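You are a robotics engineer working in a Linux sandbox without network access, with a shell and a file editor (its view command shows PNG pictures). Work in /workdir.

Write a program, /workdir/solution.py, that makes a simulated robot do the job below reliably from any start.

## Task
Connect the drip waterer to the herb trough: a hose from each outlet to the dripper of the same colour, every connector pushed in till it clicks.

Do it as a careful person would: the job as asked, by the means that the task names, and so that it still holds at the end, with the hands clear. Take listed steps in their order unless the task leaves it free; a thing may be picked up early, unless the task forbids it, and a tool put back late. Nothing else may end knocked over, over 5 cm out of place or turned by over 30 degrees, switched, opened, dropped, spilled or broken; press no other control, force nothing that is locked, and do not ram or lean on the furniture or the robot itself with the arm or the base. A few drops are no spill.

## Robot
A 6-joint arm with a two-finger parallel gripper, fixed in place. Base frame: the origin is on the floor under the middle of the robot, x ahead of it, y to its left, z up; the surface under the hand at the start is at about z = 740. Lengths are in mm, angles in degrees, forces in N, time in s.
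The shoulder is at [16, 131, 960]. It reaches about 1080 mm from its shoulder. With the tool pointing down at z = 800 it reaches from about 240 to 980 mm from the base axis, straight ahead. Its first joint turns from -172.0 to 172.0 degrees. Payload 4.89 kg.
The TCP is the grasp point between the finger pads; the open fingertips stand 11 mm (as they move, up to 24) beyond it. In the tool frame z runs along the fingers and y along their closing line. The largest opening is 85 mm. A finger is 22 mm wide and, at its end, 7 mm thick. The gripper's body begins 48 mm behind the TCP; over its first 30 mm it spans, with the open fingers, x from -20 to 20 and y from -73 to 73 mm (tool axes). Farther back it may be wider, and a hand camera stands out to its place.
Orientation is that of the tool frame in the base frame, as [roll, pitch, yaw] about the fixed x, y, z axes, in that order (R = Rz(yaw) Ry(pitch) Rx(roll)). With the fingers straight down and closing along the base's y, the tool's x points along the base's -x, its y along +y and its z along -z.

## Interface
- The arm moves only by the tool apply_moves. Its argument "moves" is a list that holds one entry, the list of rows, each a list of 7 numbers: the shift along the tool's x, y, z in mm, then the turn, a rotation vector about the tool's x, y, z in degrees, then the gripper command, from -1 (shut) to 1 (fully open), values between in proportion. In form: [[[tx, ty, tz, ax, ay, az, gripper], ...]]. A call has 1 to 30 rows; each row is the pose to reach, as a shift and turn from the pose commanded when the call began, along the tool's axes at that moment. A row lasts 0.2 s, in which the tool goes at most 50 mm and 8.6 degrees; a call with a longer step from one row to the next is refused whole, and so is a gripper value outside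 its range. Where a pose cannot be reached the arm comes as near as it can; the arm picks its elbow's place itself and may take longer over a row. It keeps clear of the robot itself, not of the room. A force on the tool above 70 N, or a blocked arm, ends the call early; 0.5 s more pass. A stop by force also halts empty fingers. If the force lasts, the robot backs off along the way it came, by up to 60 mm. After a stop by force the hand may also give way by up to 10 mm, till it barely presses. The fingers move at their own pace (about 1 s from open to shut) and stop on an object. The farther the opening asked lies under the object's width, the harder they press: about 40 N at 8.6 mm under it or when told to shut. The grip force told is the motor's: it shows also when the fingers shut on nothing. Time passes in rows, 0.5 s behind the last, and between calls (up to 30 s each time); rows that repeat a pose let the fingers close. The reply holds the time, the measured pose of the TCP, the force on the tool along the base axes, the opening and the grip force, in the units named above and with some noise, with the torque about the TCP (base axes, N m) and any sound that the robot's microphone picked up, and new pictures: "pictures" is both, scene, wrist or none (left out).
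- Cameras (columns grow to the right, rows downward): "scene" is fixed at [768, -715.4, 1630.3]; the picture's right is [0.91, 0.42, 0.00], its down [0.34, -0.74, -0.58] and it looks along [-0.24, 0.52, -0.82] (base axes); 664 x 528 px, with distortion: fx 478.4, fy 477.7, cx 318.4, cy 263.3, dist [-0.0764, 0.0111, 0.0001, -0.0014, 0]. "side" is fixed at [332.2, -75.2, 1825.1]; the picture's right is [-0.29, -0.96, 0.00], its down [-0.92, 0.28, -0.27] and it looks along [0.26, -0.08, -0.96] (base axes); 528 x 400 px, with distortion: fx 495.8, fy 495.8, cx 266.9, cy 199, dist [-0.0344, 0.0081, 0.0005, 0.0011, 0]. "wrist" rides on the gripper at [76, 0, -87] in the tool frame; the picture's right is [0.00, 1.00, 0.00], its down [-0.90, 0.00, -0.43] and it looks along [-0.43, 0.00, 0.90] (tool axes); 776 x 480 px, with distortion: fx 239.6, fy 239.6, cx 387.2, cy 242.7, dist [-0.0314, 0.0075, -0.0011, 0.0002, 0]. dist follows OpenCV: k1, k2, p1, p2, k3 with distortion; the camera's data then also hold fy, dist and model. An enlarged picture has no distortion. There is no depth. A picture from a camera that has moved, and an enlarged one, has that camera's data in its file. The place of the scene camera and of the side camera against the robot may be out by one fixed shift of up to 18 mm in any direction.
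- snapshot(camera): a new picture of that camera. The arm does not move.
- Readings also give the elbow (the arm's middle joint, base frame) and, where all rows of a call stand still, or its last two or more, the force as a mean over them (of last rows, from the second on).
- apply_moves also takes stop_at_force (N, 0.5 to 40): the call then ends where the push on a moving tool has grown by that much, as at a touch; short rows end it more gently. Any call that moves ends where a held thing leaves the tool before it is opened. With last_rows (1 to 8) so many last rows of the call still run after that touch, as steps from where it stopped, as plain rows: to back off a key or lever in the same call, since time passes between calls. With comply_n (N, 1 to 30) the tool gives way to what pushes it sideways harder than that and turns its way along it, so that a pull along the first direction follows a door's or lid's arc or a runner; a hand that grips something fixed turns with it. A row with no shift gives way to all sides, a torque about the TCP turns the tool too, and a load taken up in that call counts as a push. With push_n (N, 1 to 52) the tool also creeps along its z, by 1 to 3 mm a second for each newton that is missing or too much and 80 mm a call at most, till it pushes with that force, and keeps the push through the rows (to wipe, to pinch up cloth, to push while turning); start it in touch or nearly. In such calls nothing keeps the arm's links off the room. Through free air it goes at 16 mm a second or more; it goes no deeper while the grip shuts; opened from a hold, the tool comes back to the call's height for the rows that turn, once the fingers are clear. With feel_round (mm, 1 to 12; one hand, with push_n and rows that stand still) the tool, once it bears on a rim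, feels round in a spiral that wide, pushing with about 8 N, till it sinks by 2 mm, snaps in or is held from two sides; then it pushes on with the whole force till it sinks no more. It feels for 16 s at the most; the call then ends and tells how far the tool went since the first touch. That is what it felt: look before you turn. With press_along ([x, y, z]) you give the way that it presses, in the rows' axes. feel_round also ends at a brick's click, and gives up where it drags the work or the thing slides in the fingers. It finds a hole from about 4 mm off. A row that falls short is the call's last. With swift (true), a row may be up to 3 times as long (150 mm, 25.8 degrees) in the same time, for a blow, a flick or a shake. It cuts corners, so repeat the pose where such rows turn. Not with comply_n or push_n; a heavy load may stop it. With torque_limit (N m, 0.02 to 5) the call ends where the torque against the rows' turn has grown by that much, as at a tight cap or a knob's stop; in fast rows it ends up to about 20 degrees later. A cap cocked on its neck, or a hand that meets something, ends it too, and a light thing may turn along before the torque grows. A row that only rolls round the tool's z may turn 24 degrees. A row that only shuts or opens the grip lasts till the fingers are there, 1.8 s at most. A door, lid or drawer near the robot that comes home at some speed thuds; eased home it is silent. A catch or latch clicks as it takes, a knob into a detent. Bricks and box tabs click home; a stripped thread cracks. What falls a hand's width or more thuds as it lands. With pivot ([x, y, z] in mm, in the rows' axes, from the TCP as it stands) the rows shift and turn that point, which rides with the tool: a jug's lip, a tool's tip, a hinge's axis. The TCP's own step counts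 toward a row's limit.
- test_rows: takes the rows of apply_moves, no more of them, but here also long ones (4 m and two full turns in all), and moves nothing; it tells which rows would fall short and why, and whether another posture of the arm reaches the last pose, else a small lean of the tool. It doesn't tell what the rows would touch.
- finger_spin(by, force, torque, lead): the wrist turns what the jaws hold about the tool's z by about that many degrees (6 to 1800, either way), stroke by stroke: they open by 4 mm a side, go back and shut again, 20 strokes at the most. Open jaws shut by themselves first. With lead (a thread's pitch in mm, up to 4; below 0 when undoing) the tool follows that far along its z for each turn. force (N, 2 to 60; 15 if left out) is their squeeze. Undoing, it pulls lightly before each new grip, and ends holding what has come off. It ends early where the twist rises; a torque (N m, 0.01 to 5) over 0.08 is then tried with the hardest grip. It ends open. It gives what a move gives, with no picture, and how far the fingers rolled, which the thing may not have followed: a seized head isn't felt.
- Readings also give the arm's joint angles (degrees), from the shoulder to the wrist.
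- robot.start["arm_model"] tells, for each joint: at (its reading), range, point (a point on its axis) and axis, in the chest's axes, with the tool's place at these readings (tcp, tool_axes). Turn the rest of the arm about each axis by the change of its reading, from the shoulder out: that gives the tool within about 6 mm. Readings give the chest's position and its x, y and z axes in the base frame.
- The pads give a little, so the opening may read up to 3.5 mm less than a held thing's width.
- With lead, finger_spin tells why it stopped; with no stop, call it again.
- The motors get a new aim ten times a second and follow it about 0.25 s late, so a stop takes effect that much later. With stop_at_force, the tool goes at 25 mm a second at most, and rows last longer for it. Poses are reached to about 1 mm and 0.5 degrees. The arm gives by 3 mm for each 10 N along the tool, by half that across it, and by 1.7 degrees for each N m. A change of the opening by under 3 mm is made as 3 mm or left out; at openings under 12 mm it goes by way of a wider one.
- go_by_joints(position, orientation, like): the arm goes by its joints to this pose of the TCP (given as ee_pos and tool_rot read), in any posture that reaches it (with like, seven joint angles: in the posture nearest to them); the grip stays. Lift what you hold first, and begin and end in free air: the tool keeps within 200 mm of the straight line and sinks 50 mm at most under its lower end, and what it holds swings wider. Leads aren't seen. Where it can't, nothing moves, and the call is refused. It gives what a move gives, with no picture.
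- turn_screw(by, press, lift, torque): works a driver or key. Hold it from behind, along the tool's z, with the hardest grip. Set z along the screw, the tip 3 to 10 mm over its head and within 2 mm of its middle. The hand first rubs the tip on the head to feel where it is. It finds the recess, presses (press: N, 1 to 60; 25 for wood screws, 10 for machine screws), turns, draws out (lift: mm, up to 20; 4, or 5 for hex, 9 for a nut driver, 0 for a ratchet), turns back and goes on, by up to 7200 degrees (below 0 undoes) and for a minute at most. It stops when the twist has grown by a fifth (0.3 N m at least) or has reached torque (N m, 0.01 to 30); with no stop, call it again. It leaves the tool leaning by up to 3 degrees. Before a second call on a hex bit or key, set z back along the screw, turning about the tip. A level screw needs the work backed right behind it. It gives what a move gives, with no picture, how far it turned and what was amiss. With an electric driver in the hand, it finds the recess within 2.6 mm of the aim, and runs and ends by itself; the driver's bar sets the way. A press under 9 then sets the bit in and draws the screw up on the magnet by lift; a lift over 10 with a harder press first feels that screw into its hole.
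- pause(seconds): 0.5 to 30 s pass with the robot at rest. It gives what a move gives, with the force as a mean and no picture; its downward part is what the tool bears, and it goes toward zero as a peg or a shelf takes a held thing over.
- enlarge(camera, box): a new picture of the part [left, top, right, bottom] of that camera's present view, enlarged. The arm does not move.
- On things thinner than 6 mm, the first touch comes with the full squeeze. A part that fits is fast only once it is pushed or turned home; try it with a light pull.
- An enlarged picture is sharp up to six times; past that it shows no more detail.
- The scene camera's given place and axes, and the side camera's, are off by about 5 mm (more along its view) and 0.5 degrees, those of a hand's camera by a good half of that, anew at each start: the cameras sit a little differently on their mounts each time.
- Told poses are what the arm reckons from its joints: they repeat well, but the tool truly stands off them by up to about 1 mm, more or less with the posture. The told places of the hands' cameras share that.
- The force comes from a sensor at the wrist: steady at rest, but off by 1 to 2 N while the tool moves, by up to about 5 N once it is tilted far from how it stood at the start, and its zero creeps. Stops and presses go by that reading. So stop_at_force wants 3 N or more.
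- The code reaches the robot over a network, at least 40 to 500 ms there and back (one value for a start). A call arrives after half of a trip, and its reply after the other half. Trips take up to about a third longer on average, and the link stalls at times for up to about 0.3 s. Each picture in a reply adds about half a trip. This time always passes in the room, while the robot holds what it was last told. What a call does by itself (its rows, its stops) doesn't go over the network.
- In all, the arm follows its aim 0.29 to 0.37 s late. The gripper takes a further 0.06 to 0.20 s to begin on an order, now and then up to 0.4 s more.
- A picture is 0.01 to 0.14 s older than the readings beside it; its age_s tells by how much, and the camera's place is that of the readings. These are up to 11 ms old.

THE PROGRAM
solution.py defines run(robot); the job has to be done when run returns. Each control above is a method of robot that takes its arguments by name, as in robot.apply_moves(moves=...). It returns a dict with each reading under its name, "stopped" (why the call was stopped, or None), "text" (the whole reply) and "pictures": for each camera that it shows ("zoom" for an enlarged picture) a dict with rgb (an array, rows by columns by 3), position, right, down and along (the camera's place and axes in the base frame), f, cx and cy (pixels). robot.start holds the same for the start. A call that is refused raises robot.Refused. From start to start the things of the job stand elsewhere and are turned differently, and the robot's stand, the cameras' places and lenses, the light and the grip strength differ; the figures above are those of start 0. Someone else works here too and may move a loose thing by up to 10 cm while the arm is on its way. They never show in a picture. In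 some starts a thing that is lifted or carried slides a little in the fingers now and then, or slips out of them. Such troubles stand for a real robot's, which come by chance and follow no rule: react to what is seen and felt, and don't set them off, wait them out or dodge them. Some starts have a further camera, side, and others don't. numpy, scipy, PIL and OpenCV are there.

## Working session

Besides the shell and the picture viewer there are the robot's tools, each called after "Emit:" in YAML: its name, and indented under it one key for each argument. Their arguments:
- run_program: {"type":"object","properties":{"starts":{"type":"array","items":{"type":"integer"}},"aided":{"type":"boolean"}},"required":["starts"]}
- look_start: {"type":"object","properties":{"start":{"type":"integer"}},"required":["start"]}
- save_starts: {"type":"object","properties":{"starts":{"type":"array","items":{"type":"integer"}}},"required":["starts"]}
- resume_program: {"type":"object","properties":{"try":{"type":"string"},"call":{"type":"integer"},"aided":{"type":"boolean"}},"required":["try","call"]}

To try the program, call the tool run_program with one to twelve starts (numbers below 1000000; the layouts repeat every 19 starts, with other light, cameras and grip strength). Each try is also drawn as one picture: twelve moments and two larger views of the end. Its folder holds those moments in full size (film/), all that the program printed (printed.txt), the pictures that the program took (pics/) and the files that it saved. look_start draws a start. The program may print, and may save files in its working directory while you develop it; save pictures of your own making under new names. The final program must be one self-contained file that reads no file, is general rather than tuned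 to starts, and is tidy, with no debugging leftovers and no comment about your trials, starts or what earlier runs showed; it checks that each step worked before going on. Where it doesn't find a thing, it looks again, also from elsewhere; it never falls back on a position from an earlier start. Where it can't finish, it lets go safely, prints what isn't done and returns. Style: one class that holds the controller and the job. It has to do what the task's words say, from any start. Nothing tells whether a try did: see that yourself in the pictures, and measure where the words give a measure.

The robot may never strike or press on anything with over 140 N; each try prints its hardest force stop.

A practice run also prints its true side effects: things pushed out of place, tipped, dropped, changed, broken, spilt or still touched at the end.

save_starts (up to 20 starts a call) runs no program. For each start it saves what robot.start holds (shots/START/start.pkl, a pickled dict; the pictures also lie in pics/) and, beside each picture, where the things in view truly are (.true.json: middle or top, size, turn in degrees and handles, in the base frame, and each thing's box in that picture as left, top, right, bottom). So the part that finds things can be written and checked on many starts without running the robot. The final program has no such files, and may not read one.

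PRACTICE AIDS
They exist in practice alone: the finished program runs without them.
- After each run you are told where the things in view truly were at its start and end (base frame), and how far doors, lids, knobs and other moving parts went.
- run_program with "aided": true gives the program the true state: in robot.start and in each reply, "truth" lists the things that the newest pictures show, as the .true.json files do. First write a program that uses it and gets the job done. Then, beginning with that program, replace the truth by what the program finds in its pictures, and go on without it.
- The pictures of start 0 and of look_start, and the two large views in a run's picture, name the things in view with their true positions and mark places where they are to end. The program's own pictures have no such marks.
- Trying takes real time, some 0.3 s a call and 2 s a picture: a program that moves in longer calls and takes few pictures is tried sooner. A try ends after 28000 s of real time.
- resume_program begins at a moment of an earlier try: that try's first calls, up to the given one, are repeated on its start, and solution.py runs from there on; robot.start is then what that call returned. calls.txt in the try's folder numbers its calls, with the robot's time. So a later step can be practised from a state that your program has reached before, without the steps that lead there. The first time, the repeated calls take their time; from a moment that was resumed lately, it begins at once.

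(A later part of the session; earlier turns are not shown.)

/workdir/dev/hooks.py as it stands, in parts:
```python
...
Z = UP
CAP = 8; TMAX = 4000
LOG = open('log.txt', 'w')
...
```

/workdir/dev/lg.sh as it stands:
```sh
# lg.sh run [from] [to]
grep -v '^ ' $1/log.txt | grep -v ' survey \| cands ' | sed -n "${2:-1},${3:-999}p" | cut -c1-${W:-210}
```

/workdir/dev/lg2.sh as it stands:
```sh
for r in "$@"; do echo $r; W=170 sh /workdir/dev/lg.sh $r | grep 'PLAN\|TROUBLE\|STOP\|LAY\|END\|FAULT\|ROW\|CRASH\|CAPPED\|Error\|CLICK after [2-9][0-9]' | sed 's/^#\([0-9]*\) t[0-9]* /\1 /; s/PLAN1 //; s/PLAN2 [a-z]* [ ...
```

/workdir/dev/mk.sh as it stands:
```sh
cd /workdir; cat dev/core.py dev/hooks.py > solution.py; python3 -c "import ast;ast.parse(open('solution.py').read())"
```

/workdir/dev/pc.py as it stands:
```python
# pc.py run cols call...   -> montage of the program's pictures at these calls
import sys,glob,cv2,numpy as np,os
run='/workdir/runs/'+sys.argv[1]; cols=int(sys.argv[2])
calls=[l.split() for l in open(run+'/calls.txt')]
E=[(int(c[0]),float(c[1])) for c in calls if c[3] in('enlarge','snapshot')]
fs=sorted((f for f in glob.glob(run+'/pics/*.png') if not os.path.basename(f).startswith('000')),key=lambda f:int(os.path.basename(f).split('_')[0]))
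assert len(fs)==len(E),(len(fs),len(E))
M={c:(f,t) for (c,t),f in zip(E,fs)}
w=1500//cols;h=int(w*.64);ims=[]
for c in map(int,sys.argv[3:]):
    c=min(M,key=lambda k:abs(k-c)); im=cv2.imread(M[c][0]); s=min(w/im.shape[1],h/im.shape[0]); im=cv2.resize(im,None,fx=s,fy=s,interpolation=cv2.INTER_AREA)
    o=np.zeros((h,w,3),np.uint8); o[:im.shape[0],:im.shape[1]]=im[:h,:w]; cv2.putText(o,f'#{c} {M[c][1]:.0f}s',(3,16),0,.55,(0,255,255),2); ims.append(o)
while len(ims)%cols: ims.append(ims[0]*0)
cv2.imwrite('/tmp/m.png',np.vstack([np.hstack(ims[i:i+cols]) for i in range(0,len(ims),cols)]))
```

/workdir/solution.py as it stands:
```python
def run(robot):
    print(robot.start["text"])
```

Emit:
resume_program:
  try: "016_start100"
  call: 423

```text
start 100: the program ran to its end; ended at 751 s after 0 calls; force stops 0; side effects: none; picture: runs/017_start100/film.png
truly, at the start (base frame, mm): drip hose middle [668.0, -405.0, 754.0]; hose connector middle [602.0, -305.0, 757.0], turned -137.0 degrees; hose connector middle [573.0, -332.0, 757.0], turned -137.0 degrees; drip hose middle [609.0, -460.0, 754.0]; hose connector middle [543.0, -359.0, 757.0], turned -137.0 degrees; hose connector middle [514.0, -386.0, 757.0], turned -137.0 degrees; drip hose middle [550.0, -514.0, 754.0]; hose connector middle [485.0, -414.0, 757.0], turned -137.0 degrees; hose connector middle [455.0, -441.0, 757.0], turned -137.0 degrees; drip hose middle [209.0, -829.0, 754.0]; hose connector middle [143.0, -729.0, 757.0], turned -137.0 degrees; hose connector middle [114.0, -756.0, 757.0], turned -137.0 degrees; drip hose middle [143.0, -891.0, 754.0]; hose connector middle [77.0, -790.0, 757.0], turned -137.0 degrees; hose connector middle [48.0, -817.0, 757.0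], turned -137.0 degrees; drip waterer middle [325.0, -601.0, 792.0], turned -137.0 degrees
truly, at the end (base frame, mm): drip hose middle [668.0, -405.0, 754.0]; hose connector middle [602.0, -305.0, 757.0], turned -137.0 degrees; hose connector middle [573.0, -332.0, 757.0], turned -137.0 degrees; drip hose middle [609.0, -460.0, 754.0]; hose connector middle [543.0, -359.0, 757.0], turned -137.0 degrees; hose connector middle [514.0, -386.0, 757.0], turned -137.0 degrees; drip hose middle [347.0, -679.0, 949.0]; hose connector middle [383.0, -767.0, 847.0], turned 164.0 degrees; hose connector middle [354.0, -575.0, 845.0], turned -173.0 degrees; drip hose middle [315.0, -723.0, 948.0]; hose connector middle [331.0, -814.0, 847.0], turned -134.0 degrees; hose connector middle [295.0, -629.0, 845.0], turned -134.0 degrees; drip hose middle [245.0, -876.0, 968.0]; hose connector middle [222.0, -768.0, 989.0], turned -140.0 degrees; hose connector middle [212.0, -871.0, 799.0], turned -86.0 degrees; drip waterer middle [325.0, -602.0, 792.0], turned -137.0 degrees
time: 751.2
ee_pos: [206.2, -750.4, 1006.1]
tool_rot: [179.0, 62.3, 128.3]
ft_force: [-1.5, -2.2, -0.6]
torque: [0.21, -0.19, 0.28]
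width: 13.3
finger_force: 32.7
joint angles: [-102.3, 32.3, 0.0, 102.6, 184.8, 46.0, -29.9]
elbow: [18.8, -224.1, 1318.8]
joints allow a turn about the tool's z of: [200.0, -140.0]
chest position: [-0.1, -0.0, 960.2]
chest axes: [[1.0, 0.0, 0.0], [0.0, 1.0, 0.0], [0.0, 0.0, 1.0]]
```

Emit:
resume_program:
  try: "016_start100"
  call: 424

```text
start 100: the program ran to its end; ended at 754 s after 0 calls; force stops 0; side effects: none; picture: runs/018_start100/film.png
truly, at the start (base frame, mm): drip hose middle [668.0, -405.0, 754.0]; hose connector middle [602.0, -305.0, 757.0], turned -137.0 degrees; hose connector middle [573.0, -332.0, 757.0], turned -137.0 degrees; drip hose middle [609.0, -460.0, 754.0]; hose connector middle [543.0, -359.0, 757.0], turned -137.0 degrees; hose connector middle [514.0, -386.0, 757.0], turned -137.0 degrees; drip hose middle [550.0, -514.0, 754.0]; hose connector middle [485.0, -414.0, 757.0], turned -137.0 degrees; hose connector middle [455.0, -441.0, 757.0], turned -137.0 degrees; drip hose middle [209.0, -829.0, 754.0]; hose connector middle [143.0, -729.0, 757.0], turned -137.0 degrees; hose connector middle [114.0, -756.0, 757.0], turned -137.0 degrees; drip hose middle [143.0, -891.0, 754.0]; hose connector middle [77.0, -790.0, 757.0], turned -137.0 degrees; hose connector middle [48.0, -817.0, 757.0], turned -137.0 degrees; drip waterer middle [325.0, -601.0, 792.0], turned -137.0 degrees
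truly, at the end (base frame, mm): drip hose middle [668.0, -405.0, 754.0]; hose connector middle [602.0, -305.0, 757.0], turned -137.0 degrees; hose connector middle [573.0, -332.0, 757.0], turned -137.0 degrees; drip hose middle [609.0, -460.0, 754.0]; hose connector middle [543.0, -359.0, 757.0], turned -137.0 degrees; hose connector middle [514.0, -386.0, 757.0], turned -137.0 degrees; drip hose middle [347.0, -679.0, 949.0]; hose connector middle [383.0, -767.0, 847.0], turned 164.0 degrees; hose connector middle [354.0, -575.0, 845.0], turned -173.0 degrees; drip hose middle [315.0, -723.0, 948.0]; hose connector middle [331.0, -814.0, 847.0], turned -134.0 degrees; hose connector middle [295.0, -629.0, 845.0], turned -134.0 degrees; drip hose middle [290.0, -898.0, 754.0]; hose connector middle [257.0, -787.0, 758.0], turned -151.0 degrees; hose connector middle [240.0, -791.0, 757.0], turned -162.0 degrees; drip waterer middle [325.0, -602.0, 792.0], turned -137.0 degrees
time: 754.2
ee_pos: [228.5, -692.1, 1004.7]
tool_rot: [-179.5, 69.6, 132.9]
ft_force: [-1.2, -1.5, -0.8]
torque: [0.09, -0.23, 0.21]
width: 0.0
finger_force: 26.5
joint angles: [-103.1, 31.4, 0.0, 112.5, 200.7, 39.5, -27.0]
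elbow: [16.8, -218.1, 1322.8]
joints allow a turn about the tool's z of: [200.0, -140.0]
chest position: [-0.2, -0.1, 960.2]
chest axes: [[1.0, 0.0, 0.0001], [0.0, 1.0, 0.0001], [-0.0001, -0.0001, 1.0]]
heard: thud
stopped in row 4: the held thing left the tool; the commanded pose is now the measured one
```

View /workdir/runs/016_start108/film.png

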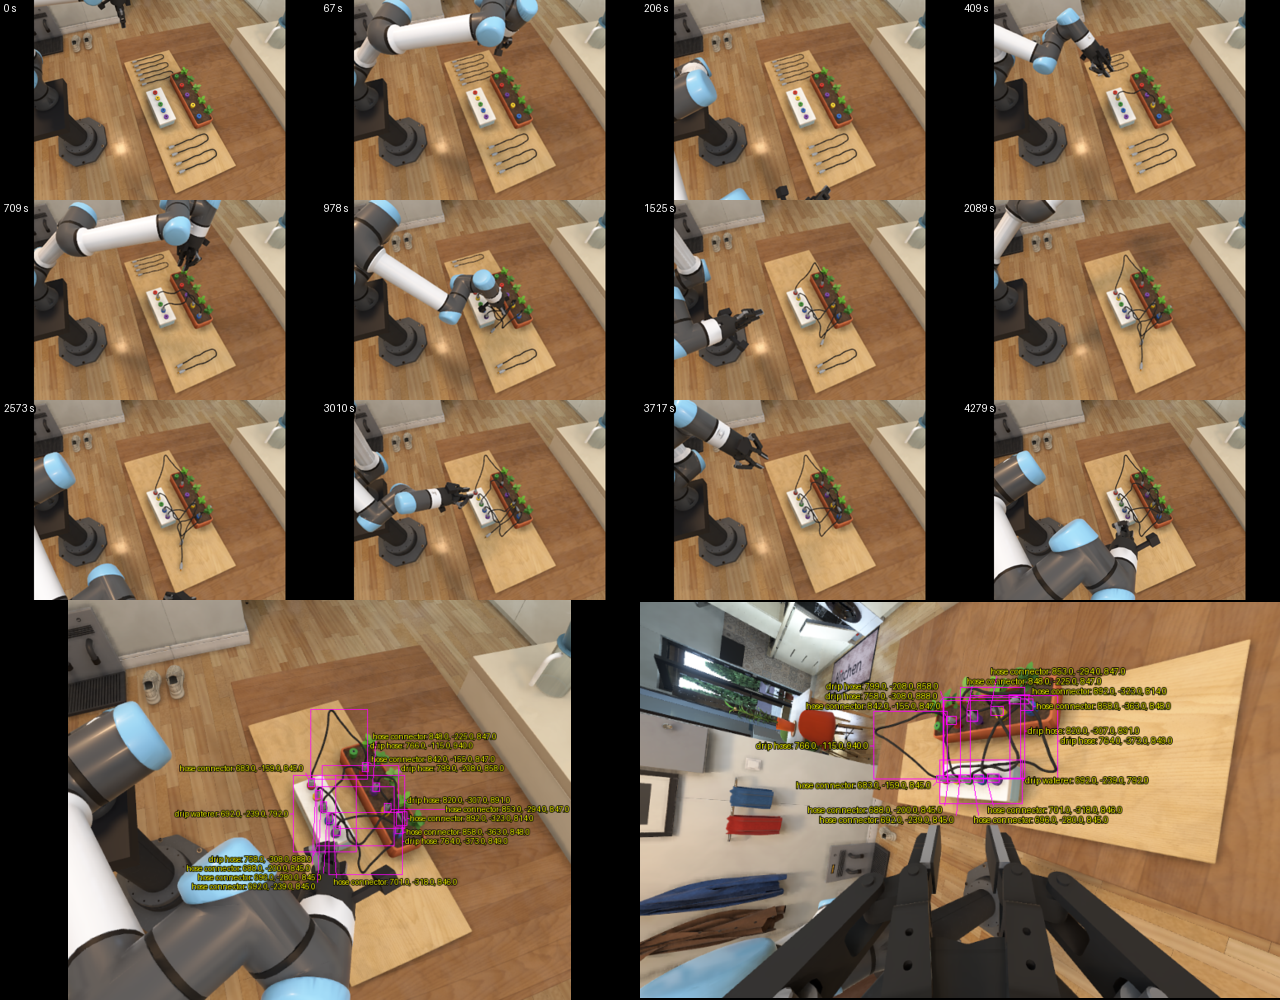

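```bash
cd /workdir; cp dev/core.py solution.py; cat > dev/ev.py <<'E'
# ev.py run : lone enlarge calls (approach / held / socket looks)
import sys
c=[l.split() for l in open('/workdir/runs/'+sys.argv[1]+'/calls.txt')]
k=[x[3]=='enlarge' for x in c]+[False]
out=[];prev=None
for i,x in enumerate(c):
    if k[i] and not k[i-1]:
        kind='pair' if k[i+1] else 'one'
        gap=i-last if prev else 0
        if kind=='one' or gap>7 or prev=='one': out.append(f"{x[0]}{'' if kind=='one' else 'p'}:{float(x[1]):.0f}")
        prev=kind;last=i
print(' '.join(out))
E
python3 dev/ev.py 016_start108
```

```text
4:7 8:11 12:16 16:20 20:28 24:34 28:40 32:45 36p:52 189:246 192:252 200p:272 221p:310 250:357 253:363 257p:379 277p:416 306:469 309:475 320p:503 330:515 350p:555 379:603 382:609 387p:628 407p:665 437:725 440:731 451p:772 471p:808 517p:893 583p:1007 651p:1147 704:1224 715p:1249 744:1309 747:1316 758p:1347 777p:1384 805:1427 808:1433 814p:1450 834p:1487 913:1621 916:1628 927p:1668 942p:1724 1719p:2691 1897:2935 1900:2941 1913p:2981 1932p:3018 2036:3203 2044p:3221 2112p:3372 2217:3556 2220:3562 2227p:3589 2256:3628 2277p:3669 2357:3810 2365p:3822 2582p:4254
```

```bash
cd /workdir; python3 dev/ev.py 016_start100;  python3 dev/pc.py 016_start100 3 551 571 586 638 648 704 714 766 776
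```

```text
4:6 8:11 12:16 16:24 20:30 24:35 28:40 32p:47 85:138 88:144 96p:165 117p:203 146:252 149:258 153p:274 173p:311 201:356 204:362 215p:391 235p:428 265:476 268:482 273p:501 282:513 301p:550 329:595 337p:613 416:722 419:728 432p:769 537:921 540:928 551p:968 571p:1005 638p:1134 704p:1251 732:1304 735:1310 746p:1342 766p:1379 795:1423 798:1429 804p:1447 824p:1484 862p:1572 993:1770 996:1776 1006p:1814 1026p:1853 1292p:2277 1361p:2400 1416:2491 1425p:2512 1491p:2633 1520:2700 1529p:2723 1583:2814 1586:2820 1595p:2838 1609p:2870 1664:2963 1667:2970 1674p:2986 1694p:3024
```

View /tmp/m.png

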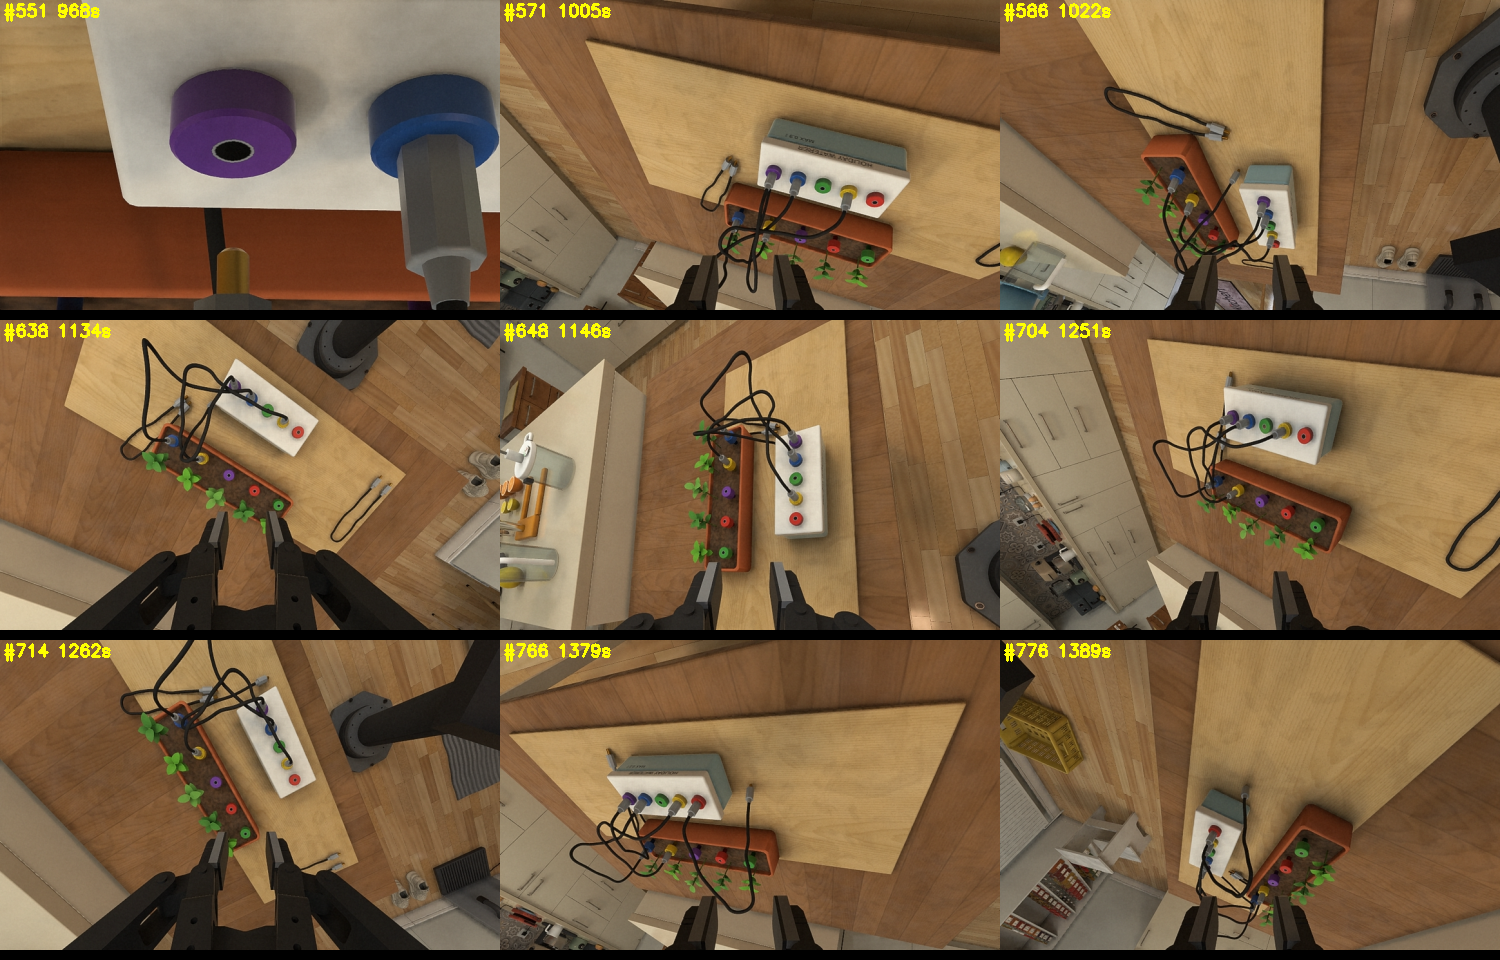

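```bash
cd /workdir; sed -i 's/^CAP = 8; TMAX = 4000/CAP = 6; TMAX = 3000/' dev/hooks.py; sh dev/mk.sh; cat dev/off.py; cat dev/t9.py
```

```text
exec(open('/workdir/dev/core.py').read())
import pickle,time,glob,sys
np.set_printoptions(precision=1, suppress=True, linewidth=220); Z=UP
L=pickle.load(open('/workdir/dev/layouts.pkl','rb'))
def board(run):
    W,u,v=L[int(run.rstrip('/').split('start')[-1])%19]
    return W,u,v,(lambda P:np.stack([(P-W)@u,(P-W)@v,P[...,2]],-1)),(lambda a:np.stack([a@u,a@v,a[...,2]],-1))
def load(run,name):
    d,kw=pickle.load(open(glob.glob(f'{run}/*{name}*.pkl')[0],'rb')); j=HoseJob.__new__(HoseJob); vars(j).update(d); j.balls=hand_balls(); return j,kw
_M={}
def meta(run):
    if run not in _M:
        _M[run]={}; f=open(run+'/meta.pkl','rb')
        try:
            while 1: d=pickle.load(f); _M[run][d['id']]=d
        except EOFError: pass
    return _M[run]
def pic(run,j,i):
    d=dict(meta(run)[i]); d['rgb']=cv2.imread(sorted((p for p in glob.glob(f'{run}/pics/*.png') if '/000_' not in p),key=lambda p:int(p.split('/')[-1].split('_')[0]))[list(meta(run)).index(i)])[...,::-1].copy(); return j.prepare(j.view_of(d,j.mount))
def draw(view,conns=(),hoses=(),looks=False):
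    im=(view['looks'][...,::-1][...,[0,2,1]]*255).astype(np.uint8).copy() if looks else view['rgb'][...,::-1].copy()
    for m,a in conns:
        for p,q in outline(view,m,a,FAR_EDGES): cv2.line(im,tuple(np.int32(np.clip(p,-2000,3000)*16)),tuple(np.int32(np.clip(q,-2000,3000)*16)),(255,0,255),1,cv2.LINE_AA,4)
    for k,h in enumerate(hoses):
        for p in project(view,h): cv2.circle(im,tuple(np.int32(np.clip(p,-99,3000))),1,[(0,255,255),(255,255,0),(0,0,255),(0,255,0),(255,128,255),(255,255,255)][k%6],-1)
    return im
def show(ims,cols=3,width=1500):
    w=width//cols; h=int(w*.62); out=[]
    for im in ims:
        s=min(w/im.shape[1],h/im.shape[0]); r=cv2.resize(im,None,fx=s,fy=s,interpolation=cv2.INTER_AREA); o=np.zeros((h,w,3),np.uint8); o[:r.shape[0],:r.shape[1]]=r[:h,:w]; out.append(o)
    while len(out)%cols: out.append(out[0]*0)
    cv2.imwrite('/tmp/m.png',np.vstack([np.hstack(out[i:i+cols]) for i in range(0,len(out),cols)]))
def crop(view,conns,half=32,size=300,looks=False,lines=True):
    m=conns[0][0]; q=project(view,m); k=size/(2*half*view['f']/np.linalg.norm(m-view['position']))
    M=np.array([[k,0,size/2-k*q[0]],[0,k,size/2-k*q[1]]])
    src=(view['looks'][...,[2,0,1]]*255).astype(np.uint8) if looks else view['rgb'][...,::-1].copy()
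    im=cv2.warpAffine(src,M,(size,size),flags=cv2.INTER_CUBIC)
    for n,(m,a) in enumerate(conns if lines else []):
        for p,r in outline(view,m,a,FAR_EDGES)*k+M[:,2]: cv2.line(im,tuple(np.int32(p*16)),tuple(np.int32(r*16)),[(255,0,255),(0,255,0),(255,255,0)][n%3],1,cv2.LINE_AA,4)
    return im
def jb(j):
    W,A=j.row_frame(0); A=A.copy(); A[:,1]=np.cross(Z,A[:,0]); u,v=A[:,0],A[:,1]
    return W,u,v,(lambda P:np.stack([(P-W)@u,(P-W)@v,P[...,2]],-1).round().astype(int)),(lambda a:np.round(np.degrees(np.arctan2(a@v,a@u))).astype(int))
exec(open('/workdir/dev/off.py').read())
def mk(s):
    W,u,v=L[s]; d=pickle.load(open(f'/workdir/shots/{s}/start.pkl','rb')); R=type('R',(),{'start':d}); j=HoseJob(R)
    P=lambda a,b,z:W*[1,1,0]+a*u+b*v+z*Z
    j.sockets=np.array([[P(0,b,836) for b in (-40,40,-80,80,0)],[P(161,b,837) for b in (-140,-70,0,70,140)]]); j.top=836.
    for a,b in ((404,364),(324,284),(244,204),(-221,-261),(-311,-351)):
        for p,q in ((a,b),(b,a)):
            h=np.array([P(x,p,755) for x in range(-6,170,6)]+[P(175+20*np.sin(t),(p+q)/2+(p-q)/2*np.cos(t),755) for t in np.linspace(0,np.pi,10)]+[P(x,q,755) for x in range(168,-7,-6)])
            j.spares.append(((P(-26,p,758),-u),h))
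    return j,W,u,v,P
def cr(j,held,goal,hoses,tether,hang):
    up,ov=j.plan_carry(held,goal,hoses,tether,hang); sh=np.linspace(0,1,30)[:,None]; bad=sum((~j.reaches(*w(sh))).sum() for w in (up,ov)); p,t=up(1)
    return ('' if (t@held[1])[2]<-.999 else '*')+(f' BAD{bad}' if bad else '')
if __name__=='__main__':
  for s in map(int,sys.argv[1:]):
    j,W,u,v,P=mk(s); hd=lambda a:int(round(np.degrees(np.arctan2(a@v,a@u)))); out=f'L{s:2d} '; t=time.time()
    def lay(colour,con,hose,shift):
        global out; out+=f' LAY v{(con[0]-W)@v:.0f}>{(con[0]+shift-W)@u:.0f},{(con[0]+shift-W)@v:.0f}'; k=[i for i,x in enumerate(j.spares) if x[0] is con]
        if k: j.spares[k[0]]=((con[0]+shift,con[1]),hose+shift*np.linspace(1,0,len(hose))[:,None])
        return bool(k)
    j.lay_aside=lay
    for c in j.order():
        try: p=j.choose(c,j.spares,j.plan_first)
        except Trouble: p=j.choose(c,j.spares,j.plan_first)
        cost,grip,seat,row,con,hose,B,det=p
        S=j.sockets[row,c]; f=across(B-S,Z)
        out+=f'| {"byprg"[c]} {"OD"[row]} v{(con[0]-W)@v:.0f} l{angle(grip[1][:,2],con[1]):.0f} h{hd(seat[1][:,2])} d{np.linalg.norm(det):.0f} ({(B-W)@u:.0f},{(B-W)@v:.0f}) c{cost:.0f}'
        H=across(seat[1][:,2],Z); held=((con[0]-grip[0])@grip[1],con[1]@grip[1]); j.aim=grip; hv=holding_pose(held,H,S+60*Z+det); out+=cr(j,held,hv,list(j.hoses.values()),None,held[0]+((B-det/2-S)*[1,1,0]-175*Z)@hv[1])
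        j.spares=[x for x in j.spares if np.linalg.norm(x[0][0]-con[0])>1 and np.linalg.norm(x[0][0]-hose[-1])>25]; j.filled[row,c]=True
        ax=unit(-Z-.3*f); t_=np.linspace(0,1,68)[:,None]; a,b=S+32*Z,B-20*ax
        j.hoses[c]=(1-t_)**3*a+3*t_*(1-t_)**2*(a+200*Z+20*f)+3*t_**2*(1-t_)*(b-300*ax)+t_**3*b
        cost,grip,seat=j.choose(c,[((B,ax),j.hoses[c][::-1])],j.plan_second)[:3]; out+=f' > g{hd(grip[1][:,2])} h{hd(seat[1][:,2])} c{cost:.0f}'
        held=((B-grip[0])@grip[1],ax@grip[1]); j.aim=grip; out+=cr(j,held,holding_pose(held,across(seat[1][:,2],Z),j.sockets[1-row,c]+20*Z),[h for k,h in j.hoses.items() if k!=c],S+32*Z,None)
        j.filled[:,c]=True; a,b=j.sockets[:,c]+32*Z; r=np.linspace(0,np.pi,68)[:,None]; n=across(np.cross(b-a,Z),Z); j.hoses[c]=a+(b-a)*(1-np.cos(r))/2+np.sin(r)*(150*Z+20*n*np.sign(n@f))
    print(out,'%.0fs'%(time.time()-t),flush=True)
```

Emit:
run_program:
  starts: [100,102,104,106,108]
  aided: true

```text
start 100: the program ran to its end; ended at 1401 s after 706 calls; force stops 0; side effects: none; picture: runs/019_start100/film.png
truly, at the start (base frame, mm): drip hose middle [668.0, -405.0, 754.0]; hose connector middle [602.0, -305.0, 757.0], turned -137.0 degrees; hose connector middle [573.0, -332.0, 757.0], turned -137.0 degrees; drip hose middle [609.0, -460.0, 754.0]; hose connector middle [543.0, -359.0, 757.0], turned -137.0 degrees; hose connector middle [514.0, -386.0, 757.0], turned -137.0 degrees; drip hose middle [550.0, -514.0, 754.0]; hose connector middle [485.0, -414.0, 757.0], turned -137.0 degrees; hose connector middle [455.0, -441.0, 757.0], turned -137.0 degrees; drip hose middle [209.0, -829.0, 754.0]; hose connector middle [143.0, -729.0, 757.0], turned -137.0 degrees; hose connector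 middle [114.0, -756.0, 757.0], turned -137.0 degrees; drip hose middle [143.0, -891.0, 754.0]; hose connector middle [77.0, -790.0, 757.0], turned -137.0 degrees; hose connector middle [48.0, -817.0, 757.0], turned -137.0 degrees; drip waterer middle [325.0, -601.0, 792.0], turned -137.0 degrees
truly, at the end (base frame, mm): drip hose middle [433.0, -613.0, 956.0]; hose connector middle [485.0, -672.0, 847.0], turned 159.0 degrees; hose connector middle [383.0, -548.0, 845.0], turned -135.0 degrees; drip hose middle [430.0, -623.0, 946.0]; hose connector middle [324.0, -602.0, 845.0], turned -89.0 degrees; hose connector middle [536.0, -625.0, 847.0], turned -148.0 degrees; drip hose middle [372.0, -673.0, 943.0]; hose connector middle [382.0, -767.0, 847.0], turned 164.0 degrees; hose connector middle [354.0, -575.0, 845.0], turned 126.0 degrees; drip hose middle [318.0, -722.0, 950.0]; hose connector middle [331.0, -814.0, 847.0], turned -136.0 degrees; hose connector middle [295.0, -630.0, 845.0], turned -152.0 degrees; drip hose middle [383.0, -642.0, 916.0]; hose connector middle [266.0, -656.0, 845.0], turned -132.0 degrees; hose connector middle [433.0, -720.0, 847.0], turned -159.0 degrees; drip waterer middle [325.0, -602.0, 792.0], turned -137.0 degrees
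The purple hose has clicked in at both ends.
The blue hose has clicked in at both ends.
The green hose has clicked in at both ends.
The yellow hose has clicked in at both ends.
The red hose has clicked in at both ends.

start 102: the program ran to its end; ended at 1419 s after 733 calls; force stops 0; side effects: none; picture: runs/019_start102/film.png
truly, at the start (base frame, mm): drip hose middle [483.0, 441.0, 754.0]; hose connector middle [365.0, 460.0, 757.0], turned -90.0 degrees; hose connector middle [365.0, 420.0, 757.0], turned -90.0 degrees; drip hose middle [483.0, 361.0, 754.0]; hose connector middle [365.0, 380.0, 757.0], turned -90.0 degrees; hose connector middle [365.0, 340.0, 757.0], turned -90.0 degrees; drip hose middle [484.0, 281.0, 754.0]; hose connector middle [365.0, 300.0, 757.0], turned -90.0 degrees; hose connector middle [366.0, 260.0, 757.0], turned -90.0 degrees; drip hose middle [486.0, -184.0, 754.0]; hose connector middle [367.0, -165.0, 757.0], turned -90.0 degrees; hose connector middle [367.0, -205.0, 757.0], turned -90.0 degrees; drip hose middle [486.0, -274.0, 754.0]; hose connector middle [368.0, -255.0, 757.0], turned -90.0 degrees; hose connector middle [368.0, -295.0, 757.0], turned -90.0 degrees; drip waterer middle [396.0, 55.0, 792.0], turned -90.0 degrees
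truly, at the end (base frame, mm): drip hose middle [476.0, 127.0, 954.0]; hose connector middle [557.0, 126.0, 847.0], turned -153.0 degrees; hose connector middle [396.0, 135.0, 845.0], turned -136.0 degrees; drip hose middle [488.0, 112.0, 945.0]; hose connector middle [397.0, 55.0, 845.0], turned -4.0 degrees; hose connector middle [557.0, 196.0, 847.0], turned -90.0 degrees; drip hose middle [495.0, 69.0, 920.0]; hose connector middle [557.0, -14.0, 847.0], turned -151.0 degrees; hose connector middle [397.0, 95.0, 845.0], turned 170.0 degrees; drip hose middle [478.0, -18.0, 924.0]; hose connector middle [557.0, -84.0, 847.0], turned -86.0 degrees; hose connector middle [397.0, 14.0, 845.0], turned -63.0 degrees; drip hose middle [502.0, -9.0, 909.0]; hose connector middle [398.0, -25.0, 845.0], turned -32.0 degrees; hose connector middle [557.0, 57.0, 847.0], turned -151.0 degrees; herb trough middle [581.0, 56.0, 822.0], turned -90.0 degrees
The red hose has clicked in at both ends.
The yellow hose has clicked in at both ends.
The green hose has clicked in at both ends.
The blue hose has clicked in at both ends.
The purple hose has clicked in at both ends.

start 104: the program ran to its end; ended at 1668 s after 874 calls; force stops 0; side effects: none; picture: runs/019_start104/film.png
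truly, at the start (base frame, mm): drip hose middle [642.0, -373.0, 754.0]; hose connector middle [581.0, -270.0, 757.0], turned -140.0 degrees; hose connector middle [551.0, -295.0, 757.0], turned -140.0 degrees; drip hose middle [581.0, -424.0, 754.0]; hose connector middle [520.0, -321.0, 757.0], turned -140.0 degrees; hose connector middle [490.0, -347.0, 757.0], turned -140.0 degrees; drip hose middle [520.0, -476.0, 754.0]; hose connector middle [459.0, -373.0, 757.0], turned -140.0 degrees; hose connector middle [429.0, -399.0, 757.0], turned -140.0 degrees; drip hose middle [165.0, -776.0, 754.0]; hose connector middle [104.0, -673.0, 757.0], turned -140.0 degrees; hose connector middle [74.0, -699.0, 757.0], turned -140.0 degrees; drip hose middle [96.0, -834.0, 754.0]; hose connector middle [35.0, -731.0, 757.0], turned -140.0 degrees; hose connector middle [5.0, -757.0, 757.0], turned -140.0 degrees; drip waterer middle [291.0, -554.0, 792.0], turned -140.0 degrees
truly, at the end (base frame, mm): drip hose middle [401.0, -570.0, 957.0]; hose connector middle [449.0, -631.0, 847.0], turned 158.0 degrees; hose connector middle [353.0, -503.0, 845.0], turned -153.0 degrees; drip hose middle [392.0, -595.0, 941.0]; hose connector middle [292.0, -554.0, 845.0], turned -135.0 degrees; hose connector middle [502.0, -587.0, 847.0], turned -150.0 degrees; drip hose middle [320.0, -635.0, 949.0]; hose connector middle [342.0, -721.0, 847.0], turned 161.0 degrees; hose connector middle [322.0, -529.0, 845.0], turned 168.0 degrees; drip hose middle [276.0, -677.0, 950.0]; hose connector middle [289.0, -766.0, 847.0], turned -152.0 degrees; hose connector middle [261.0, -581.0, 845.0], turned -156.0 degrees; drip hose middle [350.0, -598.0, 913.0]; hose connector middle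 [231.0, -606.0, 845.0], turned -147.0 degrees; hose connector middle [396.0, -677.0, 847.0], turned -154.0 degrees; drip waterer middle [292.0, -554.0, 792.0], turned -140.0 degrees
Purple hose: a loose end had to be laid in a better place; looking again.
Purple hose: a loose end had to be laid in a better place; looking again.
The purple hose has clicked in at both ends.
The blue hose has clicked in at both ends.
The green hose has clicked in at both ends.
The yellow hose has clicked in at both ends.
The red hose has clicked in at both ends.

start 106: the program ran to its end; ended at 1408 s after 678 calls; force stops 0; side effects: none; picture: runs/019_start106/film.png
truly, at the start (base frame, mm): drip hose middle [806.0, 242.0, 754.0]; hose connector middle [688.0, 266.0, 757.0], turned -92.0 degrees; hose connector middle [687.0, 226.0, 757.0], turned -92.0 degrees; drip hose middle [803.0, 162.0, 754.0]; hose connector middle [685.0, 186.0, 757.0], turned -92.0 degrees; hose connector middle [684.0, 146.0, 757.0], turned -92.0 degrees; drip hose middle [800.0, 82.0, 754.0]; hose connector middle [683.0, 106.0, 757.0], turned -92.0 degrees; hose connector middle [681.0, 66.0, 757.0], turned -92.0 degrees; drip hose middle [783.0, -383.0, 754.0]; hose connector middle [666.0, -358.0, 757.0], turned -92.0 degrees; hose connector middle [664.0, -398.0, 757.0], turned -92.0 degrees; drip hose middle [780.0, -472.0, 754.0]; hose connector middle [663.0, -448.0, 757.0], turned -92.0 degrees; hose connector middle [661.0, -488.0, 757.0], turned -92.0 degrees
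truly, at the end (base frame, mm): drip hose middle [788.0, -85.0, 952.0]; hose connector middle [867.0, -75.0, 847.0], turned -160.0 degrees; hose connector middle [707.0, -60.0, 845.0], turned -92.0 degrees; drip hose middle [793.0, -79.0, 948.0]; hose connector middle [704.0, -140.0, 845.0], turned -49.0 degrees; hose connector middle [869.0, -6.0, 847.0], turned -104.0 degrees; drip hose middle [780.0, -175.0, 950.0]; hose connector middle [861.0, -215.0, 847.0], turned -153.0 degrees; hose connector middle [706.0, -100.0, 845.0], turned -146.0 degrees; drip hose middle [779.0, -242.0, 950.0]; hose connector middle [859.0, -285.0, 847.0], turned -108.0 degrees; hose connector middle [703.0, -180.0, 845.0], turned -107.0 degrees; drip hose middle [772.0, -127.0, 914.0]; hose connector middle [701.0, -219.0, 845.0], turned -102.0 degrees; hose connector middle [864.0, -146.0, 847.0], turned -105.0 degrees; drip waterer middle [704.0, -140.0, 792.0], turned -92.0 degrees
The red hose has clicked in at both ends.
The yellow hose has clicked in at both ends.
The green hose has clicked in at both ends.
The blue hose has clicked in at both ends.
The purple hose has clicked in at both ends.

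start 108: the program ran to its end; ended at 1390 s after 711 calls; force stops 0; side effects: none; picture: runs/019_start108/film.png
truly, at the start (base frame, mm): drip hose middle [745.0, 153.0, 754.0]; hose connector middle [626.0, 164.0, 757.0], turned -86.0 degrees; hose connector middle [629.0, 124.0, 757.0], turned -86.0 degrees; drip hose middle [751.0, 74.0, 754.0]; hose connector middle [632.0, 84.0, 757.0], turned -86.0 degrees; hose connector middle [635.0, 44.0, 757.0], turned -86.0 degrees; drip hose middle [757.0, -6.0, 754.0]; hose connector middle [638.0, 5.0, 757.0], turned -86.0 degrees; hose connector middle [641.0, -35.0, 757.0], turned -86.0 degrees; drip hose middle [794.0, -470.0, 754.0]; hose connector middle [674.0, -459.0, 757.0], turned -86.0 degrees; hose connector middle [677.0, -499.0, 757.0], turned -86.0 degrees; drip hose middle [801.0, -560.0, 754.0]; hose connector middle [681.0, -549.0, 757.0], turned -86.0 degrees; hose connector middle [684.0, -589.0, 757.0], turned -86.0 degrees
truly, at the end (base frame, mm): drip hose middle [764.0, -157.0, 957.0]; hose connector middle [842.0, -155.0, 847.0], turned -156.0 degrees; hose connector middle [682.0, -158.0, 845.0], turned -92.0 degrees; drip hose middle [782.0, -185.0, 938.0]; hose connector middle [687.0, -238.0, 845.0], turned -74.0 degrees; hose connector middle [837.0, -85.0, 847.0], turned -89.0 degrees; drip hose middle [766.0, -267.0, 948.0]; hose connector middle [852.0, -294.0, 847.0], turned -153.0 degrees; hose connector middle [685.0, -198.0, 845.0], turned -140.0 degrees; drip hose middle [775.0, -328.0, 949.0]; hose connector middle [857.0, -364.0, 847.0], turned -93.0 degrees; hose connector middle [691.0, -278.0, 845.0], turned -83.0 degrees; drip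 hose middle [752.0, -215.0, 911.0]; hose connector middle [693.0, -317.0, 845.0], turned -88.0 degrees; hose connector middle [847.0, -225.0, 847.0], turned -77.0 degrees; herb trough middle [871.0, -223.0, 822.0], turned -86.0 degrees
The red hose has clicked in at both ends.
The yellow hose has clicked in at both ends.
The green hose has clicked in at both ends.
The blue hose has clicked in at both ends.
The purple hose has clicked in at both ends.
```

```bash
cd /workdir; python3 dev/pc.py 016_start108 3 407 417 437 440 451 471 476 486 517 527 583 593
```

```text
(no output)
```

View /tmp/m.png

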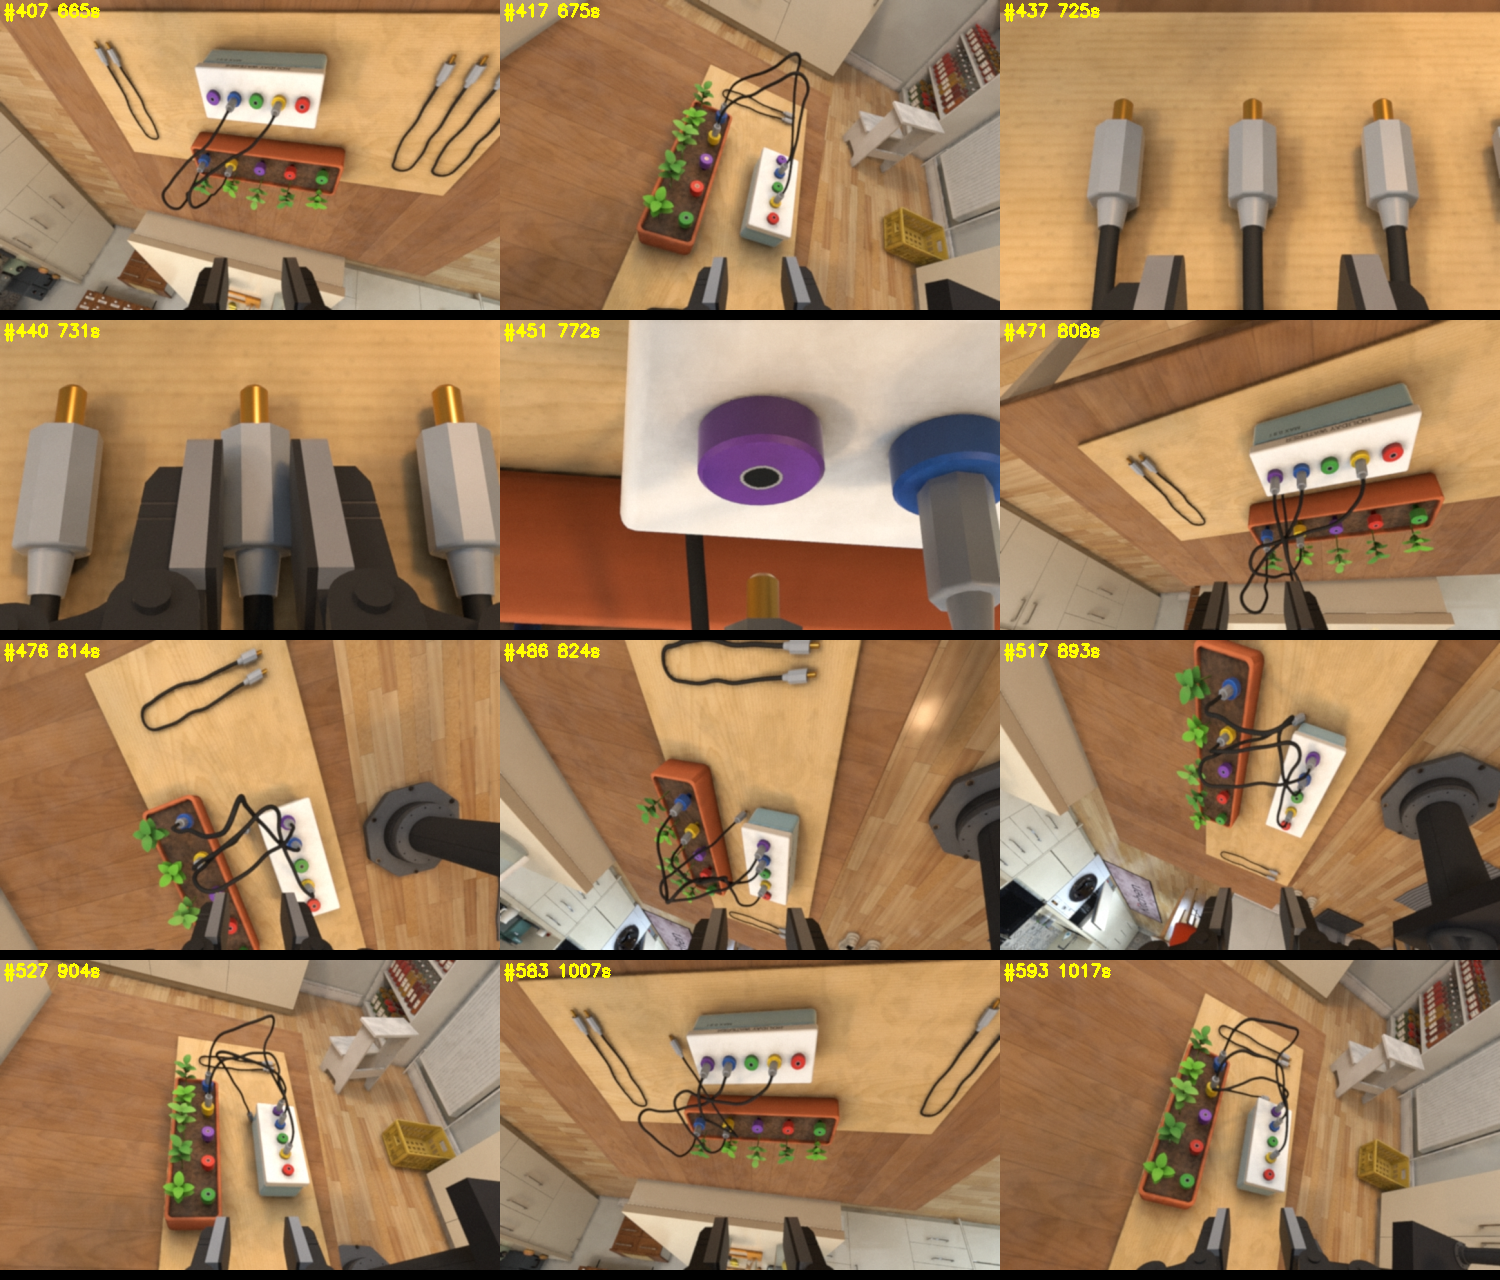

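```bash
cd /workdir; sh dev/lg2.sh runs/019_start104 runs/019_start108 runs/019_start100
```

```text
runs/019_start104
75 STOP in travel<look_from<survey [2 -445 1113] [0. 0.5 0. ] ow 10 (row 10: joint 3 at its end (1 is at the sho|78 yellow D [-28 245] l35 g 180 h -55 d40 c65|138 > [113 -140 772] l35 g -27 h -55 c8|192 blue D [-28 -220] l45 g 180 h -10 d0 c39|254 > [185 -207 773] l35 g 43 h -10 c15|326 LAY [-28 -310] -> [-25 -215 756] True [-16 -310 777]|326 TROUBLE a loose end had to be laid in a better place|418 LAY [-27 -214] -> [-25 -165 756] True [-17 -216 777]|418 TROUBLE a loose end had to be laid in a better place|493 purple O [-27 -164] l45 g 155 h -10 d0 c37|552 > [11 -152 773] l30 g 24 h -25 c48|609 red O [-28 365] l35 g 179 h -10 d0 c31|671 > [40 143 772] l35 g -38 h -55 c18|709 CLICK after 21 calls|740 green D [-28 285] l35 g 180 h -10 d0 c33|788 CLICK after 27 calls|818 > [189 204 773] l35 g -53 h 5 c17|874 END 10 5 cpu 329
runs/019_start108
82 yellow D [-28 246] l35 g -180 h -64 d40 c67|115 STOP in go<let_go<plug [151 -52 866] [-2.7 0.1 2.2] |116 STOP in go<let_go<plug [150 -50 866] [-6.7 1.8 2.9] |117 STOP in go<let_go<plug [142 -52 865] [-0.3 -0.4 0. ] |118 STOP in go<let_go<plug [149 -44 865] [-1.1 -0.7 0.1] |119 STOP in go<let_go<plug [144 -57 866] [0.6 -0.4 0.7] |120 STOP in go<let_go<plug [157 -61 866] [-0.6 -1.1 0.8] |121 STOP in go<let_go<plug [157 -61 866] [-0.2 -0.5 0.4] |147 > [108 -131 775] l35 g -35 h -64 c9|202 blue D [-29 -220] l65 g -180 h -4 d0 c55|258 CLICK after 34 calls|289 > [179 -210 775] l35 g 36 h -4 c14|345 purple O [-29 -309] l75 g 180 h -4 d0 c59|407 > [23 -152 774] l35 g 10 h -19 c47|466 red O [-28 366] l35 g 180 h -4 d0 c34|529 > [34 148 774] l35 g -41 h -64 c14|588 green D [-28 286] l35 g -180 h -4 d0 c36|652 > [197 201 774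] l35 g -69 h -4 c20|711 END 10 5 cpu 230
runs/019_start100
79 yellow D [-29 245] l35 g 180 h -58 d40 c69|139 > [111 -145 773] l35 g 17 h -58 c13|197 blue D [-28 -220] l65 g -180 h 2 d0 c56|249 CLICK after 31 calls|280 > [206 -199 773] l45 g 48 h -13 c39|338 purple O [-28 -310] l75 g 180 h 2 d0 c56|399 > [39 -143 774] l35 g 33 h -28 c51|458 red O [-29 365] l45 g 180 h 2 d0 c39|521 > [23 153 774] l35 g -29 h -58 c15|582 green D [-29 285] l45 g 180 h -13 d0 c45|645 > [206 190 773] l35 g -100 h 2 c28|706 END 10 5 cpu 241
```

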